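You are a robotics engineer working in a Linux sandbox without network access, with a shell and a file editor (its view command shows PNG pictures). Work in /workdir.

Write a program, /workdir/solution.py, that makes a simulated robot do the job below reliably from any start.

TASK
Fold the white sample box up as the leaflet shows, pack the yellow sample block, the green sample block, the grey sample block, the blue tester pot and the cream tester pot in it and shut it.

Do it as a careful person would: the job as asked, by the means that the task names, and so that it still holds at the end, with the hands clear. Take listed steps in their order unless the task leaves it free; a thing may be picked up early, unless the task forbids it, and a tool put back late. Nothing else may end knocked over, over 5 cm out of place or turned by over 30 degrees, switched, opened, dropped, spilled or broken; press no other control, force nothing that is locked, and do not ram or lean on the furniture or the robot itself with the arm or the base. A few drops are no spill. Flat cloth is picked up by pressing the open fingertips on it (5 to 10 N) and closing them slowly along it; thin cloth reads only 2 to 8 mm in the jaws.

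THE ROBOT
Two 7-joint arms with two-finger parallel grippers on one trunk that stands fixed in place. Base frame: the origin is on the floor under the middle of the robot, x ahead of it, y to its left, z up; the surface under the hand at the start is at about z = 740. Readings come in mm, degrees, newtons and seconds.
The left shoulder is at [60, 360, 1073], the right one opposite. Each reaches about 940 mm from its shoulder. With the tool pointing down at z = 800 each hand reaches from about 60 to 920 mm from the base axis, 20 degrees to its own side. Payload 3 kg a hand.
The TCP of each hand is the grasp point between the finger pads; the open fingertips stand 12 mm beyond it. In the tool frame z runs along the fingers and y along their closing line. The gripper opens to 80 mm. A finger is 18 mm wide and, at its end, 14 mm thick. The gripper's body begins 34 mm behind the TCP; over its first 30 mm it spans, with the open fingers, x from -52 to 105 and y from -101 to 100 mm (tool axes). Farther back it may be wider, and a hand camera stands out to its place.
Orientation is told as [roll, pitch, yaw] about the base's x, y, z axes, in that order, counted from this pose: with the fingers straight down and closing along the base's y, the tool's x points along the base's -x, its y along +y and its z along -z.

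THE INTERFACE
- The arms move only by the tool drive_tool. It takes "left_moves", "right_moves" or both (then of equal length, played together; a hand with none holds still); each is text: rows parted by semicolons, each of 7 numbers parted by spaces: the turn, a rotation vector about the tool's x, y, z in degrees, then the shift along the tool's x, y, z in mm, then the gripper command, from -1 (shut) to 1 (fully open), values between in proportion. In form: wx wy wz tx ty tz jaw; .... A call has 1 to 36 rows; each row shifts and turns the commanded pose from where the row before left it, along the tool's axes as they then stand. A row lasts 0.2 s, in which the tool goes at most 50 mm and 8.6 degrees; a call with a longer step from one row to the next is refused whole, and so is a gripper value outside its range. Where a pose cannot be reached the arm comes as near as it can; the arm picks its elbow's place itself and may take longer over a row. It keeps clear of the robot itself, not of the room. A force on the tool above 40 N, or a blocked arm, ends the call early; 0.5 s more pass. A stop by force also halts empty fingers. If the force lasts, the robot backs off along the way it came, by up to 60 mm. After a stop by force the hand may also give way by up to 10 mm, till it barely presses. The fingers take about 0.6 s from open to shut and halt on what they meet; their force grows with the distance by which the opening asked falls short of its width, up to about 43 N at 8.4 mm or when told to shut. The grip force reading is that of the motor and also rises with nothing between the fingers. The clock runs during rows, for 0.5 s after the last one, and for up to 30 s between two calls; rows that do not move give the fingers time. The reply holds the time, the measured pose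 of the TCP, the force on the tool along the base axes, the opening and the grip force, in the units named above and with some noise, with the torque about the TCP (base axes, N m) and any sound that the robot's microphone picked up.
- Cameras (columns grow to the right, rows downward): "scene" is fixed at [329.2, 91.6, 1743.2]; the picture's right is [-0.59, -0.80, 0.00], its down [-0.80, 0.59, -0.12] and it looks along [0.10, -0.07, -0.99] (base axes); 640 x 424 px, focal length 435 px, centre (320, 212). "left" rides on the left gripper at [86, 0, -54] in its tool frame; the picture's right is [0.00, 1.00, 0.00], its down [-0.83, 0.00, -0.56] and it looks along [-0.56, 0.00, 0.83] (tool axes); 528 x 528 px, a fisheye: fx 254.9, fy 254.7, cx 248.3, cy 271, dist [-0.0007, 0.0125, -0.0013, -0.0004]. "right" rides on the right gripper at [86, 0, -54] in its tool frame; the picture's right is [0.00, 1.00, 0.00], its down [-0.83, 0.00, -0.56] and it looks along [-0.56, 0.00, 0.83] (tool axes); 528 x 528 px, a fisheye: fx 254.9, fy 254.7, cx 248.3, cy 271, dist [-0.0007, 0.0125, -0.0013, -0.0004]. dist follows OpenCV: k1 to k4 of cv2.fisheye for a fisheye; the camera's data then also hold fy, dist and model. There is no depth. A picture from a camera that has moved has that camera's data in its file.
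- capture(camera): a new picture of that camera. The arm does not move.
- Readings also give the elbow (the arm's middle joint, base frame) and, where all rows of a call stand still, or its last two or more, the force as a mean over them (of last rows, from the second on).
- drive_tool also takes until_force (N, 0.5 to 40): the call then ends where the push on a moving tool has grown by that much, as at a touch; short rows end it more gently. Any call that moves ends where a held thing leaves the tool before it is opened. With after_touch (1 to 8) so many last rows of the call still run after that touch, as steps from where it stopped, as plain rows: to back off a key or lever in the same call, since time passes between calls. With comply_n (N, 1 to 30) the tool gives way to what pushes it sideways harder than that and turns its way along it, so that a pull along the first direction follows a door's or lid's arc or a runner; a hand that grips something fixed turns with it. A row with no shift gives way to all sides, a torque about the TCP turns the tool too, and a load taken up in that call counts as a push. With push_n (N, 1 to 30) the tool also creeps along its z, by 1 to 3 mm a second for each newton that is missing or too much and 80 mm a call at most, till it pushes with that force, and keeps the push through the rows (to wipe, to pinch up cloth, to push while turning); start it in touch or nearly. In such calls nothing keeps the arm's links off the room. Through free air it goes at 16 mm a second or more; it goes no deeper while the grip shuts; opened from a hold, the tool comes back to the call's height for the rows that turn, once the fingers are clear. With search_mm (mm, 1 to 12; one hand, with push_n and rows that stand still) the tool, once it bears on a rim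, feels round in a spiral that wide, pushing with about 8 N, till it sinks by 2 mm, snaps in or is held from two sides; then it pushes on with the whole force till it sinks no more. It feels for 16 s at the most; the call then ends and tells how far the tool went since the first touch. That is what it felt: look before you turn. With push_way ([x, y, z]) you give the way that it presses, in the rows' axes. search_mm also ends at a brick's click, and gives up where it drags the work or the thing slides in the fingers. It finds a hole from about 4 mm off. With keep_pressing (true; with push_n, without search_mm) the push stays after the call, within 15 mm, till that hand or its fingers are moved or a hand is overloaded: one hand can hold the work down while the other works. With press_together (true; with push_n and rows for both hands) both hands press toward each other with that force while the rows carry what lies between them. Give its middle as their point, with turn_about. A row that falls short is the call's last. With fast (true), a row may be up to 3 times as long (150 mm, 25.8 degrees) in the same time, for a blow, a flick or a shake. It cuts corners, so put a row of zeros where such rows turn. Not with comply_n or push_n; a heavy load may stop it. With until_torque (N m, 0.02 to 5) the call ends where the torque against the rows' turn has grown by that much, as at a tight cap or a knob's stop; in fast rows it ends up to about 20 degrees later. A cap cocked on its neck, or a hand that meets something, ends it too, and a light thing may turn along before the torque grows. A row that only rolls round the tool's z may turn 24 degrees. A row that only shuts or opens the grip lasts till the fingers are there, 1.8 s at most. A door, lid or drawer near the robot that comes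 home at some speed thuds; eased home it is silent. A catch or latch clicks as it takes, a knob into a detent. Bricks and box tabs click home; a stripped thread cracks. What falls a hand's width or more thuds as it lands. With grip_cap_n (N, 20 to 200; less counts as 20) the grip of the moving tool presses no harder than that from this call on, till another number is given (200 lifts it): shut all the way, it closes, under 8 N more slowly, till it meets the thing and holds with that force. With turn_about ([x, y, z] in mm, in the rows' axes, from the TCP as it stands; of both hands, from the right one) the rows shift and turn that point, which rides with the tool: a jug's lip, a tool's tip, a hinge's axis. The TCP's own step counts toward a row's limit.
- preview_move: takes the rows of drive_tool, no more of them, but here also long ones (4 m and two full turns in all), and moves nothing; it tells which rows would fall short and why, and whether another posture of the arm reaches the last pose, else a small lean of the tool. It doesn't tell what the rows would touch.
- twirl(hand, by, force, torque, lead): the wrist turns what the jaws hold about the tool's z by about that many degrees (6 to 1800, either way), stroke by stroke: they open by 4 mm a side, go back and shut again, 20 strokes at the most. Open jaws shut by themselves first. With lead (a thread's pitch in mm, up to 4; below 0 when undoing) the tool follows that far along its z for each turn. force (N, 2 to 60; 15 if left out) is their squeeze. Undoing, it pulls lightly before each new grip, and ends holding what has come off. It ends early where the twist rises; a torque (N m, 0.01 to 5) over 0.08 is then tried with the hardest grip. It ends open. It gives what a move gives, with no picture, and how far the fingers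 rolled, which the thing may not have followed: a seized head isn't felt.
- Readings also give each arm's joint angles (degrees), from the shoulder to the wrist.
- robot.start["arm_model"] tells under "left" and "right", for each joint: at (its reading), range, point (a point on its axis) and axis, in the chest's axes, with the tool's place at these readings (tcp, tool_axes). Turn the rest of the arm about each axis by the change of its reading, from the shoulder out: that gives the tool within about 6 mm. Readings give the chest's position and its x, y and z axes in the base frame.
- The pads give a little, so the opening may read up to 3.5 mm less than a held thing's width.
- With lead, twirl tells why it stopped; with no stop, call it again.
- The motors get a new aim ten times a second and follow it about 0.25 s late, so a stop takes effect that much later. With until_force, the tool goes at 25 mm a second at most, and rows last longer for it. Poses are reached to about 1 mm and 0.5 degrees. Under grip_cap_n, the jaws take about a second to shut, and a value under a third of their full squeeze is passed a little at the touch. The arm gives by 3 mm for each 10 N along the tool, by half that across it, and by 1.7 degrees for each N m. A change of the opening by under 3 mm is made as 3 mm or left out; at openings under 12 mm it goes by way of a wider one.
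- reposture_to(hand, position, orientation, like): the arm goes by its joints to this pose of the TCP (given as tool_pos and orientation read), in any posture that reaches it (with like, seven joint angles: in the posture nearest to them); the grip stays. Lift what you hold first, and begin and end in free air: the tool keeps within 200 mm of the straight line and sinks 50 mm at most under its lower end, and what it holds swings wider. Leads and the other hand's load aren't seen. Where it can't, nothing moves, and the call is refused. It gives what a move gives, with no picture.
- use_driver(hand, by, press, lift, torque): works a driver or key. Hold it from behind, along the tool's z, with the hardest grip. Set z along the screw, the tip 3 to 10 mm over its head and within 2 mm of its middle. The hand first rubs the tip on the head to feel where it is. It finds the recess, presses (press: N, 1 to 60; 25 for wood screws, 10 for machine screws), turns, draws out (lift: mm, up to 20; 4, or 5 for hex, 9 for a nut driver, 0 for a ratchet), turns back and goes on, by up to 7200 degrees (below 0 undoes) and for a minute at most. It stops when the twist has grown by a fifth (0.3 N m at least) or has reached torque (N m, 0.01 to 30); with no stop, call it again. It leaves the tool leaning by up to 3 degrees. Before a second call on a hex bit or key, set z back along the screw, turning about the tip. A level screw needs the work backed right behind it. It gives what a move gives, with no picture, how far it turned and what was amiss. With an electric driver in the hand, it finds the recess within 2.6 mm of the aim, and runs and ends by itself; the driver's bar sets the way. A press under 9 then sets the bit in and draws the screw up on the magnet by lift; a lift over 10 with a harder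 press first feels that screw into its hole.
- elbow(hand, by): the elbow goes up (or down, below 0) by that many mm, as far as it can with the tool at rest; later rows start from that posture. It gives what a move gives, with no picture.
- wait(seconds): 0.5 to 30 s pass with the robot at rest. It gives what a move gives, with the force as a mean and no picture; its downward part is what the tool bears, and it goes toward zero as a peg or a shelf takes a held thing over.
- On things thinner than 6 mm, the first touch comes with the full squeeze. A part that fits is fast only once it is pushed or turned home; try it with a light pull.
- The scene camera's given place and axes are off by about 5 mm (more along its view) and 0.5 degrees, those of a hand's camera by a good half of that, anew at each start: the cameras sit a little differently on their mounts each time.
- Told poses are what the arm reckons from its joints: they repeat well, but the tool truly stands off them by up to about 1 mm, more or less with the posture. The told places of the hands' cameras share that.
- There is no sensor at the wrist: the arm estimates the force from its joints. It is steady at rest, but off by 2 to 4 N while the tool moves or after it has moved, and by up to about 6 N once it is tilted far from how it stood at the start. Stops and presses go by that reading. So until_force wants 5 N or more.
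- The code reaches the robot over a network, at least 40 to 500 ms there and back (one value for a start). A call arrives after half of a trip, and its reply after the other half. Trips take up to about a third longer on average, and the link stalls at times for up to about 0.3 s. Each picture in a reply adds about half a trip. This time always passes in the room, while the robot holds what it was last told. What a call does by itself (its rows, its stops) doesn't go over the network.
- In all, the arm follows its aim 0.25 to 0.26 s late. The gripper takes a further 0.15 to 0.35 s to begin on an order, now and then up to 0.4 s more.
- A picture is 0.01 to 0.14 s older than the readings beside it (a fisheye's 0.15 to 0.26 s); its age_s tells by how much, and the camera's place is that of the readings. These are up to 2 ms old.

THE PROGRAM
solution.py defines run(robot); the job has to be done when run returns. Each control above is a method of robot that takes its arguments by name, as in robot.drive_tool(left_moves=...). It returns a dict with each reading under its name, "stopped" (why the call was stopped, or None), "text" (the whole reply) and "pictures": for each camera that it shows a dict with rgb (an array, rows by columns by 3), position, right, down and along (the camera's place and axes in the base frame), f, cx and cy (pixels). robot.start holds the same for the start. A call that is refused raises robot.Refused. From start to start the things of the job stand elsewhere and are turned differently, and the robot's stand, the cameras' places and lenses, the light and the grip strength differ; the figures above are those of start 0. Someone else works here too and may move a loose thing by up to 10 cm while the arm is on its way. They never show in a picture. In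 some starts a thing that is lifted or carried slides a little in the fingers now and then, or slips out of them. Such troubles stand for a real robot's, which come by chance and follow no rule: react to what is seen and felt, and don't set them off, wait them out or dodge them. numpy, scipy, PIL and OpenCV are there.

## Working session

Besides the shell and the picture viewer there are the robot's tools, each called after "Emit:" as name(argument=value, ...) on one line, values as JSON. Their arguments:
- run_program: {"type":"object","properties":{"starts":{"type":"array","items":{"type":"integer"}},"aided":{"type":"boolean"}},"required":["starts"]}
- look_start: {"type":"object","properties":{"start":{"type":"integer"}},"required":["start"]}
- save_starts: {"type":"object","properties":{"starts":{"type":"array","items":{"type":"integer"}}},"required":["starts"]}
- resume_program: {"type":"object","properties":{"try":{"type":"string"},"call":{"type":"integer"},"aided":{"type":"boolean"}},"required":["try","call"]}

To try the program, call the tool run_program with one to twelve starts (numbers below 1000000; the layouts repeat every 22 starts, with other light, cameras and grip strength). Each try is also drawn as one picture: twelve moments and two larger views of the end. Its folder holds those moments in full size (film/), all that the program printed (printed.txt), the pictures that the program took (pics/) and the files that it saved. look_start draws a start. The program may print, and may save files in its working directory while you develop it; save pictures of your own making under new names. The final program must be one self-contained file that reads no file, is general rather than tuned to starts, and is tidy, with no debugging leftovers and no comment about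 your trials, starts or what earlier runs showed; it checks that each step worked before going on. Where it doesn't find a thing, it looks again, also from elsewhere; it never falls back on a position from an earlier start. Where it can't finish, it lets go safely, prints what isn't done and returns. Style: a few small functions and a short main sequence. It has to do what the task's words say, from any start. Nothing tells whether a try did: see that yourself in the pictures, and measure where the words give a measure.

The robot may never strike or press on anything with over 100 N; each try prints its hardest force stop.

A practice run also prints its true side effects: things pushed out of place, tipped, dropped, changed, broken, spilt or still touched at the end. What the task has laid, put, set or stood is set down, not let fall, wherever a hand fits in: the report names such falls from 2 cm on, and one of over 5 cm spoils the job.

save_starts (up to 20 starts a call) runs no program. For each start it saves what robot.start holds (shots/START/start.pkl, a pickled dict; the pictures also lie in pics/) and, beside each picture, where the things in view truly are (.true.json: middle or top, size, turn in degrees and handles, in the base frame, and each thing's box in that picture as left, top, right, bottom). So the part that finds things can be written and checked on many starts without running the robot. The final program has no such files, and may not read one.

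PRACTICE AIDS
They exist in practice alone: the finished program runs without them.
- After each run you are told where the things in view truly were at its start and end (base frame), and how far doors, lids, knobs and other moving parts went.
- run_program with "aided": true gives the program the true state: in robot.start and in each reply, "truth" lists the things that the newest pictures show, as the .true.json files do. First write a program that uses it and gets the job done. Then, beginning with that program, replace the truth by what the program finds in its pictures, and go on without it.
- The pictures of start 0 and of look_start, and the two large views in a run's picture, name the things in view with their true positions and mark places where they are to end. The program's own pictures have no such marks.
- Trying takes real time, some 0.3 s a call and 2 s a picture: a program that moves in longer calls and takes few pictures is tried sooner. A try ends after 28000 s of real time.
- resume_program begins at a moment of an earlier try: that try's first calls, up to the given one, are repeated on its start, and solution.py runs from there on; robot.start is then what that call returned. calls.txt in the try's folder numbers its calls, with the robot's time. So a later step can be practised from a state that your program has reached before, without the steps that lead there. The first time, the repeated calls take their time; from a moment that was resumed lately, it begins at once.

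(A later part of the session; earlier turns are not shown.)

```bash
cd /workdir; wc -l src/*.py dev/hook.py; cat src/a_base.py src/b_eye.py
```

```text
   82 src/a_base.py
  114 src/b_eye.py
  175 src/c_arm.py
  328 src/d_bench.py
  247 src/e_fold.py
  105 dev/hook.py
 1051 total
"""Fold the sample box, pack the five samples in it and shut it.

The box frame has its origin under the middle of the base and y toward the lid. The hand on
the side of the front wall is called front, the hand on the side of the lid is called back.
"""
import re

import cv2
import numpy as np
from scipy.ndimage import map_coordinates
from scipy.optimize import minimize
from scipy.spatial.distance import cdist
from scipy.spatial.transform import Rotation

X, Y, Z = np.eye(3)
DOWN = np.diag([-1.0, 1.0, -1.0])
TABLE = 740.0
TIP = 12.0


class Trouble(Exception):
    """A step did not come out as it should."""


# ---------------------------------------------------------------- geometry

def rot(axis, degrees):
    return Rotation.from_rotvec(np.multiply.outer(np.radians(degrees), axis)).as_matrix()


def cs(degrees):
    return np.cos(np.radians(degrees)), np.sin(np.radians(degrees))


def wrap(degrees, period=360):
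    return (degrees + period / 2) % period - period / 2


def grid(*ranges):
    axes = [np.arange(low, high + step / 2, step) for low, high, step in ranges]
    return np.stack(np.meshgrid(*axes), -1).reshape(-1, len(axes))


def stance(yaw, lean=0, tilt=0):
    """A turn of the hand from straight down: about z, then x (lean), then y (tilt)."""
    return rot(Y, tilt) @ rot(X, lean) @ rot(Z, yaw)


def above(pose, by):
    return pose[0] + by * Z, pose[1]


def between(a, b):
    """Poses on the straight way from one pose to another."""
    turn = Rotation.from_matrix(b[1] @ a[1].T).as_rotvec(degrees=True)
    return [(a[0] + share * (b[0] - a[0]), rot(turn, share) @ a[1]) for share in (.25, .5, .75, 1)]


class Frame:
    """A frame on the table top; side = -1 mirrors its y, so that one recipe serves both hands."""

    def __init__(self, x, y, yaw, side=1):
        self.x, self.y, self.yaw, self.side = x, y, yaw, side
        self.flip = np.diag([1.0, side, 1.0])
        self.axes = rot(Z, yaw) @ self.flip
        self.origin = np.array([x, y, TABLE])

    def __call__(self, *point):
        return self.origin + self.axes @ np.array(point, float)

    def local(self, points):
        return (points - self.origin) @ self.axes

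    def pose(self, point, turn, tool=(0, 0, TIP)):
        """The pose of the TCP that brings a point of the tool to a point of this frame."""
        R = self.axes @ turn @ DOWN @ self.flip
        return self(*point) - R @ self.flip @ np.array(tool, float), R

    def toward(self, other, share):
        return Frame(*(self.origin + share * (other.origin - self.origin))[:2], self.yaw + share * (other.yaw - self.yaw), self.side)


# ---------------------------------------------------------------- seeing

def outline(corners, drop=0, spacing=12):
    """Rows of (x, y, z, normal x, normal y, height of the side face) along anticlockwise corners."""
    rows = []
    for a, b in zip(np.array(corners, float), np.array(corners[1:], float)):
        count = max(1, round(np.linalg.norm(b - a) / spacing))
        normal = np.cross(b - a, Z)[:2] / np.linalg.norm((b - a)[:2])
        rows += [(*(a + (b - a) * (k + .5) / count), *normal, drop) for k in range(count)]
    return np.array(rows)


def mirrored(*parts):
    half = np.vstack(parts)
    return np.vstack([half, half * [-1, 1, 1, -1, 1, 1]])


WINGS = mirrored(outline([(90, 142, 2), (101, 153, 2), (115.5, 177, 2), (115.5, 261, 2), (88, 270.5, 2)], 2, 6))
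FLAP = mirrored(outline([(69.5, 290, 2), (61.5, 320, 2), (0, 320, 2)], 2, 6))
FRONT = mirrored(outline([(0, -179.5, 3), (28, -179.5, 3)], 3, 6), outline([(28, -182, 3), (60, -182, 3)], 3, 6),
                 outline([(76, -179.5, 3), (77.5, -142, 3)], 3, 6))
SIDES = mirrored(outline([(126, -117, 3), (126, -80, 3), (128, -77, 3), (128, 77, 3), (126, 80, 3), (126, 113, 3)], 3, 6))
TRAY = mirrored(outline([(0, -83, 50), (83, -83, 50), (83, 70, 48.5)], 48, 6))
LID = np.vstack([WINGS, FLAP])
BLANK = np.vstack([LID, FRONT, SIDES])
LEAFLET = outline([(-210, 0, 0), (210, 0, 0)], 0, 6)
LABEL = mirrored(outline([(0, -22.5, 18), (15, -22.5, 18), (15, -9.5, 18), (0, -9.5, 18)], 0, 5))
BLOCK = np.vstack([mirrored(outline([(0, -27.5, 18), (20, -27.5, 18), (20, 27.5, 18), (0, 27.5, 18)], 18, 5)), LABEL * [1, 1, 1, -1, -1, 1]])
POT = mirrored(outline([(21 * cs(a)[1], -21 * cs(a)[0], 19) for a in range(0, 181, 18)], 8))
HUES = {'yellow sample block': (.33, -.68), 'green sample block': (-.32, -.41), 'grey sample block': (0, 0),
        'blue tester pot': (-.58, .4), 'cream tester pot': (.17, -.33)}


class View:
    """A picture as log brightness and hue, with the table as its neutral grey."""

    def __init__(self, picture, mount=np.zeros(6)):
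        self.lens = picture
        self.remount(mount)
        rgb = cv2.GaussianBlur(picture['rgb'].astype(np.float32), (0, 0), .7) + 3
        if picture.get('model') == 'fisheye':
            rows, columns = np.indices(rgb.shape[:2])
            rgb[(rows > 330) | (np.hypot(columns - picture['cx'], rows - picture['cy']) > 285)] = np.nan
        table = grid((350, 800, 15), (-320, 320, 15), (TABLE, TABLE, 1))
        rgb /= [np.nanmedian(self.sample(rgb[..., k] / rgb.mean(2), table)) for k in range(3)]
        chroma = (rgb[..., ::2] - rgb[..., 1:2]) / (rgb.mean(2, keepdims=True) + 10)
        self.bright = np.log(rgb.mean(2))
        self.hue = chroma / (np.linalg.norm(chroma, axis=2, keepdims=True) + .3)

    def remount(self, mount):
        """Correct the camera's told place by a shift (mm) and a turn (fifths of a degree)."""
        axes = np.array([self.lens[key] for key in ('right', 'down', 'along')]).T
        self.place, self.axes = self.lens['position'] + axes @ mount[:3], axes @ rot(mount[3:], .2)

    def sample(self, image, points):
        lens = self.lens
        x, y, z = np.moveaxis((points - self.place) @ self.axes, -1, 0)
        r = np.hypot(x, y) + 1e-9
        t = np.minimum(np.arctan2(r, z), 1.5)
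        t = t * np.polyval([*lens['dist'][::-1], 1], t * t) if lens.get('model') == 'fisheye' else np.tan(t)
        pixels = [lens['cy'] + lens.get('fy', lens['f']) * t * y / r, lens['cx'] + lens['f'] * t * x / r]
        return map_coordinates(image, pixels, order=1, cval=np.nan)

    def white(self):
        return self.bright / .35

    def pale(self):
        return np.where(np.linalg.norm(cv2.GaussianBlur(self.hue, (3, 3), 1), axis=2) < .22, self.bright / .5, np.nan)

    def like(self, hue):
        return 2 * np.exp(-2.5 * ((self.hue - hue) ** 2).sum(2) / np.dot(hue, hue))

    def steps(self, image, shape, poses, reach):
        """For each pose (x, y, yaw) and outline point, how much the image falls from inside to outside."""
        c, s = cs(poses[:, 2:])
        edge, normal = (np.stack([c * x - s * y, s * x + c * y, 0 * c * x], -1) for x, y in (shape.T[:2], shape.T[3:5]))
        edge += (poses * [1, 1, 0])[:, None] + np.outer(TABLE + shape[:, 2], Z)
        seen_face = (((self.place - edge) * normal).sum(2) > 0) * shape[:, 5]
        outside = edge + reach * normal - seen_face[..., None] * Z
        return np.tanh(self.sample(image, edge - reach * normal) - self.sample(image, outside))


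def fit(views, paint, shape, poses, step, finest=3.5, sense=np.array):
    """Beam search for the pose at which the outline parts the painted pictures best, and its score."""
    images = [paint(view) for view in views]
    around = grid(*[(-1, 1, 1)] * 3) * [1, 1, 114 / np.ptp(shape[:, :2], axis=0).max()]
    while True:
        points = shape[::1 + len(poses) * len(shape) // 2000000]
        steps = sense([view.steps(image, points, poses, max(step, finest)) for view, image in zip(views, images)])
        steps = np.nansum(steps, 0) / np.maximum(np.isfinite(steps).sum(0), 1)
        scores = steps.mean(1) - steps.std(1) / 3
        if step < .2:
            return poses[scores.argmax()], scores.max()
        step /= 2
        best = poses[np.argsort(-scores)[:int(10 + 10 * step)]]
        poses = np.unique((best[:, None] + around * step).reshape(-1, 3).round(3), axis=0)


def calibrate(views, pose):
    """The error of a camera's mount that makes its views of the flat blank agree."""
    images = [view.white() for view in views]

    def misfit(guess, reach):
        for view in views:
            view.remount(guess[3:])
        at = (pose + guess[:3] * [1, 1, .2])[None]
        return .002 * guess[3:] @ guess[3:] - sum(np.nansum(view.steps(image, BLANK, at, reach)) for view, image in zip(views, images))

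    guess = np.zeros(9)
    for reach in (6, 3, 2):
        guess = minimize(misfit, guess, (reach,), options={'eps': .02, 'maxiter': 60}).x
    return guess[3:]
```

```bash
cd /workdir; cat src/c_arm.py src/d_bench.py
```

```text
# ---------------------------------------------------------------- the arms

SHOULDER = np.array([60, -360, 1073.0])
LIMITS = np.array([[-164, -99, -164, 6, -164, -33, -209], [164, 99, 164, 174, 164, 179, 119]])
LINKS = [(0, (0, -55, 0), (0, 55, 0), 60), (1, (0, 0, -310), (0, 0, -200), 58), (1, (0, 45, -190), (0, 85, 0), 46),
         (2, (0, 0, 0), (-88, 0, 0), 50), (2, (-88, 0, -35), (-88, 0, 75), 46)]
HAND = np.vstack([grid((-22, 22, 44), (-102, 102, 34), (-100, -34, 66)), grid((-52, 105, 157), (-20, 20, 40), (-84, -36, 48)),
                  grid((-9, 9, 18), (-54, 54, 108), (TIP, TIP, 1))])


def postures(p, R):
    """Joint angles with which the right arm reaches a pose, sampled along its last joint."""
    q7, branch = grid((-209, 119, 2), (-1, 1, 2)).T
    R6 = R @ rot(Z, -q7)
    d = p - R6 @ [-88, 0, 207] - SHOULDER
    upper, lower = np.hypot(82.5, 316), np.hypot(82.5, 384)
    dx, _, dz = np.einsum('ni,nij->jn', d, R6)
    with np.errstate(invalid='ignore'):
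        bend = np.arccos(((d * d).sum(1) - upper ** 2 - lower ** 2) / (2 * upper * lower))
        q4 = np.degrees(bend + np.arctan(82.5 / 316) + np.arctan(82.5 / 384))
        c, s = cs(q4)
        a, b = 82.5 * c - 316 * s - 82.5, 82.5 * s + 316 * c + 384
        q6 = wrap(-np.degrees(np.arctan2(dx, dz) + branch * np.arccos(b / np.hypot(dx, dz))) - 90) + 90
    q4, q6, q7, a, b, d, R6 = (v[np.isfinite(q6)] for v in (q4, q6, q7, a, b, d, R6))
    if not len(q6):
        return np.zeros((0, 7))
    R5 = R6 @ rot(Y, -q6)
    x, y, _ = np.einsum('ni,nij->jn', (d - b[:, None] * R5[:, :, 2]) / a[:, None], R5)
    q5 = np.degrees(np.arctan2(-y, x))
    shoulder = Rotation.from_matrix(R5 @ rot(Z, -q5) @ rot(Y, -q4)).as_euler('ZYZ', degrees=True)
    return np.vstack([np.column_stack([first, q4, q5, q6, q7]) for first in (shoulder, wrap(shoulder * [1, -1, 1] + [180, 0, 180]))])


def balls(q):
    """Centres and radii of balls that cover the right arm from its elbow on, for rows of joint angles."""
    R3 = Rotation.from_euler('ZYZ', q[:, :3], degrees=True).as_matrix()
    R4 = R3 @ rot(Y, q[:, 3])
    R5 = R4 @ rot(Z, q[:, 4])
    elbow = SHOULDER + R3 @ [82.5, 0, 316]
    wrist = elbow + R4 @ [-82.5, 0, 384]
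    frames = (elbow, R4), (wrist, R5), (wrist, R5 @ rot(Y, q[:, 5]))
    centres = [frames[k][0] + frames[k][1] @ v for k, a, b, _ in LINKS for v in np.linspace(a, b, 5)]
    return np.stack(centres, 1), np.repeat([link[3] for link in LINKS], 5)


class Arm:
    def __init__(self, bench, name):
        self.bench, self.robot, self.name = bench, bench.robot, name
        self.side = 1 if name == 'left' else -1
        self.mirror = np.diag([1.0, -self.side, 1.0])
        self.mount = np.zeros(6)
        self.take(self.robot.start)
        self.aim, self.jaw = self.pose, self.width

    @property
    def other(self):
        return self.bench.arms[self.side > 0]

    def take(self, reply):
        keys = 'tool_pos', 'orientation', 'gripper_width', 'joint angles'
        position, turn, self.width, self.joints = (np.array(reply[f'{self.name}_{key}'], float) for key in keys)
        self.pose = position, Rotation.from_euler('xyz', turn, degrees=True).as_matrix() @ DOWN
        self.bench.heard += reply['text'].count('click')
        return reply

    def look(self):
        self.robot.wait(seconds=.5)
        return View(self.robot.capture(camera=self.name)['pictures'][self.name], self.mount)

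    def rows(self, poses, step):
        """Rows of drive_tool through the poses, each with the pose at which it ends."""
        (p0, R0), rows = self.aim, []
        for p, R in poses:
            turn = Rotation.from_matrix(R0.T @ R).as_rotvec(degrees=True)
            n = int(np.ceil(max(1, np.linalg.norm(p - p0) / step, np.linalg.norm(turn) / 8.4)))
            for k in range(n):
                shift = (R0 @ rot(turn, k / n)).T @ (p - p0) / n
                text = ' '.join('%.3f' % v for v in (*turn / n, *shift, min(1, self.jaw / 40 - 1)))
                rows.append((text, (p0 + (p - p0) * (k + 1) / n, R0 @ rot(turn, (k + 1) / n))))
            p0, R0 = p, R
        return rows

    def move(self, *poses, jaw=None, step=45, **options):
        """Drive through the poses; tells whether until_force ended the move."""
        self.jaw = self.jaw if jaw is None else jaw
        while poses:
            rows = self.rows(poses, step)
            reply = self.take(self.robot.drive_tool(**{self.name + '_moves': ';'.join(text for text, _ in rows[:36])}, **options))
            self.aim, poses = rows[:36][-1][1], [pose for _, pose in rows[36:]]
            if reply['stopped'] or 'out of reach' in reply['text']:
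                self.aim = self.pose
                if 'left the tool' in reply['text']:
                    poses = [pose for _, pose in rows[int(re.search(r'in row (\d+)', reply['text'])[1]) - 1:]]
                elif reply['stopped'] and 'until_force' in options and 'its limit' not in reply['text']:
                    return True
                else:
                    raise Trouble(f'the {self.name} arm was held up')
        return False

    def grip(self, jaw, **options):
        self.move(*[self.aim] * 3, jaw=jaw, **options)

    def touch(self, pose, force=6):
        return self.move(pose, step=2, until_force=force)

    def press(self, force):
        self.move(*[self.aim] * 5, push_n=force, keep_pressing=True)

    def rise(self, height):
        """Lift the fingertips straight up to a height over the table."""
        self.take(self.robot.wait(seconds=.5))
        self.aim = self.pose
        self.move(above(self.aim, max(0, TABLE + TIP + height - self.aim[0][2])), step=25)
        self.aim = self.pose

    def room(self, q):
        """For rows of joint angles, the room (mm) to the surroundings, the other arm and the joints' ends."""
        centres, radii = balls(q)
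        centres, others = centres @ self.mirror, balls(self.other.joints[None])[0][0] @ self.other.mirror
        apart = cdist(centres.reshape(-1, 3), others).reshape(len(q), len(radii), -1) - radii
        return np.min([(np.minimum(self.bench.off_fixtures(centres), apart.min(2) - 10) - radii).min(1),
                       3 * np.minimum(q - LIMITS[0], LIMITS[1] - q).min(1), 3 * (q[:, 3] - 30), 3 * (125 - np.abs(q[:, 4])),
                       10 + 1.5 * np.abs(q[:, 5])], axis=0)

    def plan(self, *poses, travel=False):
        """The best joint angles at the first pose for driving on through the others, and the room that they leave."""
        options = [postures(self.mirror @ p, self.mirror @ R @ self.mirror) for p, R in poses]
        if not all(map(len, options)):
            return None, -np.inf
        start = q = options[0]
        room = np.inf
        for later in options:
            q = later[cdist(q, later).argmin(1)]
            room = np.minimum(room, self.room(q))
        for share in (.2, .4, .6, .8) if travel else ():
            slack = max(10, 15 - self.room(self.joints[None])[0] * share)
            room = np.minimum(room, self.room(start + share * (self.joints - start)) + slack)
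        elbow = balls(start)[0][:, 2]
        by_door = not self.bench.leaflet or min(self.side, self.bench.leaflet.yaw) > 0
        awkward = 3 * np.abs(start[:, 0]) if by_door else .3 * np.abs(start[:, 0]) + np.hypot(elbow[:, 1] + 500, np.minimum(0, elbow[:, 2] - 1250))
        best = np.argmin(awkward + 20 * np.maximum(0, 30 - room))
        return start[best], min(room[best], *(self.bench.off_fixtures(p + HAND @ R.T).min() for p, R in poses))

    def go(self, pose, *later, least=0):
        """Travel by the joints to a pose in free air, in a posture that suits the later poses."""
        joints, room = self.plan(pose, *later, travel=True)
        if room < least:
            raise Trouble(f'the {self.name} arm has no room')
        turn = Rotation.from_matrix(pose[1] @ DOWN).as_euler('xyz', degrees=True)
        self.take(self.robot.reposture_to(hand=self.name, position=pose[0].tolist(), orientation=turn.tolist(), like=joints.tolist()))
        self.aim = self.pose
        if np.linalg.norm(self.pose[0] - pose[0]) > 10:
            raise Trouble(f'the {self.name} arm was held up')

    def approach(self, jaw, *way):
        """Get ready over the first pose of a way."""
        self.go(above(way[0], 95), *way)
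        self.grip(jaw)

    def let_go(self):
        """Set down whatever is still in the fingers and lift the hand off the work."""
        if self.jaw == 0 and self.width > 30:
            self.touch(above(self.aim, TABLE + TIP + 4 - self.aim[0][2]), 8)
        if self.jaw == 0 and self.width > 1.5:
            self.grip(self.width + 10)
        if self.pose[0][2] < TABLE + 100:
            self.rise(120)

    def rest(self):
        pose = np.array([600, 300 * self.side, 1130]), DOWN
        if np.linalg.norm(self.pose[0] - pose[0]) > 10:
            self.rise(120 if self.bench.leaflet else 380)
            self.go(pose, least=-40)


# ---------------------------------------------------------------- the bench

class Item:
    def __init__(self, name, x, y, yaw):
        self.name, self.frame, self.block = name, Frame(x, y, yaw), 'block' in name

    def off(self, points):
        half, radius = ((20, 27.5), 0) if self.block else ((0, 0), 21)
        return np.linalg.norm(np.maximum(np.abs(self.frame.local(points)[..., :2]) - half, 0), axis=-1) - radius

    def width(self, turn):
        return 42 if not self.block else 55 if abs(wrap(turn, 180)) < 45 else 40

    def grasp(self, turn):
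        return self.frame.pose((0, 0, 8), stance(turn))


def fit_item(views, name, spots, finest):
    """Find a sample by its hue; the grey one, which hardly differs from the table, by its label and its edges."""
    block = 'block' in name
    poses = np.array([(x, y, yaw) for x, y, _ in spots for yaw in range(0, 360 if block else 1, 20)])
    if any(HUES[name]):
        pose, score = fit(views, lambda view: view.like(HUES[name]), BLOCK if block else POT, poses, 7, finest)
    else:
        pose, score = fit(views, View.pale, LABEL, poses, 5, finest)
        poses = np.array([pose, [*Frame(*pose)(0, -32, 0)[:2], pose[2] + 180]])
        pose, _ = fit(views, lambda view: view.bright / .15, BLOCK * [1, 1, 1, 1, 1, 0], poses, 2, finest, np.abs)
    return Item(name, *pose) if score > .3 else None


class Bench:
    """The two arms and what their cameras have found."""

    def __init__(self, robot):
        self.robot, self.heard = robot, 0
        self.leaflet, self.end, self.box, self.upright = None, 330, None, False
        self.items, self.packed = {}, []
        self.arms = [Arm(self, 'left'), Arm(self, 'right')]

    def off_fixtures(self, points):
        """The distance from the leaflet, from the door past one end of the bench and from the things at its other end."""
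        x, y, _ = np.moveaxis(points, -1, 0)
        if not self.leaflet:
            return np.minimum(points[..., 2] - TABLE - 265, np.hypot(np.maximum(0, 390 - np.abs(y)), np.maximum(0, np.abs(x - 290) - 50)))
        u, v, z = np.moveaxis(self.leaflet.local(points), -1, 0)
        way = np.sign(self.leaflet.yaw)
        before = way * (x - self.leaflet.x) + 160
        door = np.hypot(np.maximum(0, self.end + 50 - way * y - .6 * np.minimum(0, before + 60)), np.maximum(0, before))
        return np.min([np.max([np.abs(u) - 210, .44 * z - .9 * v, z - 265, v - 195], axis=0),
                       door, np.maximum(470 + way * y, z - 265)], axis=0)

    def room(self, item, turn):
        """How far the hand that grasps an item keeps from the leaflet, the open box and the other items."""
        p, R = item.grasp(turn)
        half = item.width(turn) / 2 + 6
        body = p + HAND @ R.T
        fingers = p + grid((-9, 9, 9), (-half - 14, half + 14, half / 3), (0, 0, 1)) @ R.T
        rooms = [self.off_fixtures(body).min()]
        rooms += [other.off(fingers).min() + 5 for other in self.items.values() if other.name != item.name]
        if self.upright:
            x, y, z = self.box.local(np.vstack([body, fingers])).T
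            rooms.append(np.max([np.abs(x) - 83, -83 - y, y - 290, np.where(y < 75, z - 45, -99)], axis=0).min() + 5)
        return min(rooms)

    def rest(self):
        for arm in self.arms:
            arm.let_go()
        for arm in self.arms:
            arm.rest()

    def survey(self):
        self.rest()
        self.views = [arm.look() for arm in self.arms]

    def find_leaflet(self, finest):
        poses = np.vstack([grid((620, 880, 12), (-200, 200, 12), (-104, -76, 3.5)), grid((380, 560, 12), (-200, 250, 12), (76, 104, 3.5))])
        pose, score = fit(self.views, View.white, LEAFLET, poses, 12, finest)
        if score < .3:
            raise Trouble('the leaflet is not to be seen')
        self.leaflet = Frame(*pose)

    def find_end(self):
        """How far to the side the bench ends; past that end, the floor shows redder than the top."""
        way, ends = np.sign(self.leaflet.yaw), np.arange(300, 560, 4)
        view = self.views[int(way < 0)]
        poses = np.array([(self.leaflet.x + 150 * way, way * end, 90 - 90 * way) for end in ends])
        steps = view.steps(view.hue @ [-4, 4], outline([(200, 0, 0), (-200, 0, 0)]), poses, 5)
        self.end = ends[np.nansum(steps, 1).argmax()]

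    def fit_box(self, views, shape, far, step):
        """The best place for an outline of the box near the place where it was, and its score."""
        box = self.box
        poses = grid((-far, far, step), (-far, far, step), (-far / 4, far / 4, step / 2)) + [box.x, box.y, box.yaw + 90 - 90 * box.side]
        (x, y, yaw), score = fit(views, View.white, shape * [box.side, 1, 1, box.side, 1, 1], poses, step)
        return Frame(x, y, wrap(yaw, 180), box.side), score

    def find_box(self, shape):
        self.survey()
        box, score = max((self.fit_box(self.views, shape, *search) for search in ((8, 2), (120, 8))), key=lambda found: found[1])
        if score < .25:
            raise Trouble('the box is not to be seen')
        self.box, self.shape = box, shape
        return box

    def confirm(self, arm):
        """Make sure that the box has not been moved since it was found."""
        views = [arm.look()]
        if self.fit_box(views, self.shape, 104, 8)[1] > self.fit_box(views, self.shape, 2, 2)[1] + .1:
            raise Trouble('the box has been moved')

    def check_gone(self, panel, rest):
        """Make sure that an outline is no longer where it was, seen from the rest of the box."""
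        self.find_box(rest)
        if self.fit_box(self.views, panel, 0, 1)[1] > .3:
            raise Trouble('the card did not fold')

    def find_items(self):
        spots = grid((-400, 400, 7), (-400, 110, 7), (0, 0, 1))
        spots = spots[(np.abs(spots[:, 0]) > 225) | (spots[:, 1] < -20)] @ self.leaflet.axes.T + self.leaflet.origin
        found = [fit_item(self.views, name, spots, 3) for name in HUES if name not in self.packed]
        self.items.update({item.name: item for item in found if item})

    def berth(self, least, y):
        """Where the box is to lie: square to the leaflet, clear of it and within reach."""
        yaw, y = wrap(self.leaflet.yaw + 90, 180), y * self.box.side
        foot = self.leaflet.x - np.tan(np.radians(yaw)) * (y - self.leaflet.y)
        gap = np.clip(680 - foot, least, 260) if self.leaflet.yaw > 0 else -260
        return Frame(foot + gap, y, yaw, self.box.side)


def get_ready(bench):
    """Find the leaflet and the blank, and learn from the blank how each camera sits."""
    bench.survey()
    bench.find_leaflet(8)
    bench.find_end()
    poses = grid((300, 820, 16), (-300, 300, 16), (0, 355, 5))
    pose, score = fit(bench.views, View.white, BLANK, poses[bench.leaflet.local(poses)[:, 1] < -130], 16, 6)
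    if score < .4:
        raise Trouble('the blank is not to be seen')
    bench.box = Frame(*pose[:2], wrap(pose[2], 180), 1 if abs(wrap(pose[2])) < 90 else -1)
    bench.back, bench.front = bench.arms[::bench.box.side]
    middle = np.clip(bench.box(0, 60, 320), (520, -120, 0), (640, 120, 2000))
    for arm, first in zip(bench.arms, bench.views):
        views = [first]
        for yaw in (0, -80, -160):
            arm.go((middle, stance(yaw * arm.side) @ DOWN))
            views.append(arm.look())
        arm.rest()
        arm.mount = calibrate(views, pose)
    bench.find_leaflet(4)


# ---------------------------------------------------------------- moving the samples

def take(bench, arm, item, turn, way):
    """Look at an item from close by and grasp it, in a posture that suits the way that it is to go."""
    arm.approach(80, item.grasp(turn), *way)
    seen = fit_item([arm.look()], item.name, item.frame.origin + grid((-126, 126, 7), (-126, 126, 7), (0, 0, 1)), 1.5)
    if not seen:
        raise Trouble(f'the {item.name} is not where it was')
    yaw = item.frame.yaw + wrap(seen.frame.yaw - item.frame.yaw, 180) * item.block
    seen = bench.items[item.name] = Item(item.name, seen.frame.x, seen.frame.y, yaw)
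    if bench.room(seen, turn) < 2 or arm.plan(seen.grasp(turn))[1] < 0:
        raise Trouble(f'there is no room to grasp the {item.name}')
    arm.move(above(seen.grasp(turn), 60), above(seen.grasp(turn), 24), jaw=item.width(turn) + 14)
    if arm.move(seen.grasp(turn), step=4, until_force=8):
        raise Trouble(f'the fingers came down on the {item.name}')
    arm.grip(0, grip_cap_n=20)
    if not -5 < arm.width - item.width(turn) < 12:
        raise Trouble(f'the {item.name} was not grasped')


def put(arm, way):
    """Lift what the hand holds, carry it along a way, set it down and let go."""
    width = float(arm.width)
    arm.move((arm.aim[0] * [1, 1, 0] + way[0][0] * Z, arm.aim[1]), *way[1:-1], above(way[-1], 22), step=25)
    if arm.width < width - 12:
        raise Trouble('a sample slipped out of the fingers')
    arm.move(way[-1], step=4, until_force=8)
    arm.grip(width + 7)
    arm.move(above(arm.aim, 25), step=10)


def grasps(bench, item, turns):
    """The ways (room, arm, turn) to grasp an item, the roomiest first."""
    ways = []
    for turn in turns:
        room = bench.room(item, turn)
        for arm in bench.arms if room > 4 else ():
            near = arm.side * item.frame.y / 100
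            ways.append((min(room, arm.plan(item.grasp(turn))[1], 20) + near - abs(wrap(turn, 90)) * item.block, arm, turn))
    return sorted((way for way in ways if way[0] > -20), key=lambda way: -way[0])


def shift(bench, item, zone, wanted=lambda item: True):
    """Set an item down at the nearest free spot outside a zone."""
    spots = grid((-330, 330, 10), (-150, -50, 10), (0, 0, 1))
    cost = np.linalg.norm(spots - bench.leaflet.local(item.frame.origin), axis=1) - spots[:, 1]
    spots = [bench.leaflet(*spot)[:2] for spot in spots[np.argsort(cost)]]
    turns = [turn for turn in range(0, 360, 15) if abs(wrap(turn, 90)) < 20]
    for _, arm, turn in grasps(bench, item, turns):
        start, square = item.grasp(turn), turn - wrap(turn, 90) * item.block
        for x, y in (spot for spot in spots if abs(spot[1]) < 295):
            for yaw in (90, 0, 180, 270):
                moved = Item(item.name, x, y, bench.leaflet.yaw + yaw - square)
                if moved.off(zone).min() < 8 or bench.room(moved, square) < 10:
                    continue
                way = [above(start, 45), *between(above(start, 45), above(moved.grasp(square), 45)), moved.grasp(square)]
                if arm.plan(start, *way)[1] > 8 and wanted(moved):
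                    take(bench, arm, item, turn, way)
                    put(arm, way)
                    bench.items[item.name] = moved
                    return
    raise Trouble(f'there is no free spot for the {item.name}')


def footprint(box, shape):
    """Points all over the table area that the box covers."""
    points = np.vstack([shape, TRAY, WINGS * .7, FLAP * .85])[:, :3]
    return np.vstack([points * [k, 1, 0] for k in (0, .3, .6, 1)]) @ box.axes.T + box.origin


def packing_ways(bench, item, slot):
    """The ways (score, item, arm, turn, poses) to carry an item round the open lid into a slot."""
    box, ways = bench.box, []
    x, y, _ = box.local(item.frame.origin)
    corners = [(x, y), (200 * np.sign(x), y), (200 * np.sign(x), -30)] if y > -30 or abs(x) > 200 else [(x, y)]
    for score, arm, turn in grasps(bench, item, range(0, 360, 180 if item.block else 30)):
        for yaw in slot[3]:
            start, goal = item.grasp(turn), box.pose((*slot[1:3], 11), stance(yaw))
            way = [(box(*corner, 82), start[1]) for corner in corners + [(0, -30)]]
            way += [*between(way[-1], (way[-1][0], goal[1])), above(goal, 59), goal]
            room = arm.plan(start, *way)[1]
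            if room > 8:
                ways.append((score + min(room, 20) + 3 * np.trace(start[1].T @ goal[1]), item, arm, turn, way))
    return ways


SLOTS = [('block', 0, 52, [90]), ('pot', 0, 5, [90, -90]), ('pot', 0, -42, [90, -90]),
         ('block', -47, -2, [0, 180]), ('block', 47, -2, [0, 180])]


def pack(bench, slot):
    """Put a sample of the slot's kind into it."""
    box = prepare(bench, TRAY, 250, -120)
    items = [item for item in bench.items.values() if slot[0] in item.name]
    if not items:
        raise Trouble(f'no {slot[0]} is to be seen')
    ways = [way for item in items for way in packing_ways(bench, item, slot)]
    if not ways:
        item = min(items, key=lambda item: box.local(item.frame.origin)[1])
        shift(bench, item, footprint(box, TRAY), lambda moved: packing_ways(bench, moved, slot))
        return pack(bench, slot)
    _, item, arm, turn, way = max(ways, key=lambda way: way[0])
    take(bench, arm, item, turn, way)
    put(arm, way)
    arm.move(way[-2], above(way[-3], 80))
    bench.packed.append(bench.items.pop(item.name).name)


# ---------------------------------------------------------------- moving the box

def low_corner(turn):
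    return 9 * np.sign(round(turn[2, 0], 3))


def hold(arm, point, turn, jaw, force=26, target=None):
    """Press the card down at a point."""
    box = arm.bench.box
    spot = box.pose(point, turn, (low_corner(turn), 0, TIP))
    arm.approach(jaw, spot, *along(spot, box, target or box))
    arm.move(above(spot, 7))
    if not arm.touch(above(spot, -6)):
        raise Trouble('there is no card to hold down')
    arm.press(force)
    arm.bench.confirm(arm.other)


def along(pose, box, target):
    """The poses of a hand that rides with the box to a new place."""
    frames = [box.toward(target, share) for share in np.linspace(0, 1, 7)[1:]]
    return [(frame(*box.local(pose[0])), frame.axes @ box.axes.T @ pose[1]) for frame in frames]


def slide(bench, target):
    """Slide the box over the table with the fingertips on its lid."""
    hold(bench.back, (0, 150, 2), stance(-90), 80, 10, target)
    bench.back.move(*along(bench.back.aim, bench.box, target), step=10, push_n=10)
    bench.box = target


def carry_tray(bench, target, tipped=0):
    """Take the tray by a side wall, set it on its base and slide it to a place."""
    arm, crease = bench.front, np.array([0, 81.5, 1.5])

    def wall(angle, z=30):
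        return bench.box.pose(crease + rot(X, -angle) @ ([-81.5, -40, z] - crease), stance(90, -angle))

    way = [wall(angle) for angle in range(tipped, -1, -10)] + along(wall(0), bench.box, target)
    arm.approach(40, wall(tipped, 70), *way)
    arm.move(wall(tipped, 70), wall(tipped), step=20)
    arm.grip(0, grip_cap_n=20)
    if not 1.5 < arm.width < 6:
        raise Trouble('the side wall was not grasped')
    arm.move(*[wall(angle) for angle in range(tipped, -1, -2)])
    arm.move(*along(arm.aim, bench.box, target), step=10)
    arm.grip(30)
    bench.box, bench.upright = target, True


def prepare(bench, shape, least, y, fingers=()):
    """Look at the bench, clear the samples out of the way and bring the box to its berth."""
    for _ in range(12):
        box = bench.find_box(shape)
        bench.find_items()
        target = bench.berth(least, y)
        zone = np.vstack([footprint(box.toward(target, share), shape) for share in np.linspace(0, 1, 9)]
                         + [target(*spot, 0) + grid((-16, 16, 16), (-16, 16, 16), (0, 0, 1)) for spot in fingers])
        in_the_way = [item for item in bench.items.values() if item.off(zone).min() < 3]
        if in_the_way:
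            shift(bench, max(in_the_way, key=lambda item: bench.leaflet.local(item.frame.origin)[1]), zone)
        elif np.linalg.norm(target.origin - box.origin) > 9 or abs(target.yaw - box.yaw) > 3.5:
            (carry_tray if bench.upright else slide)(bench, target)
        else:
            return box
    raise Trouble('the box does not come to lie clear')
```

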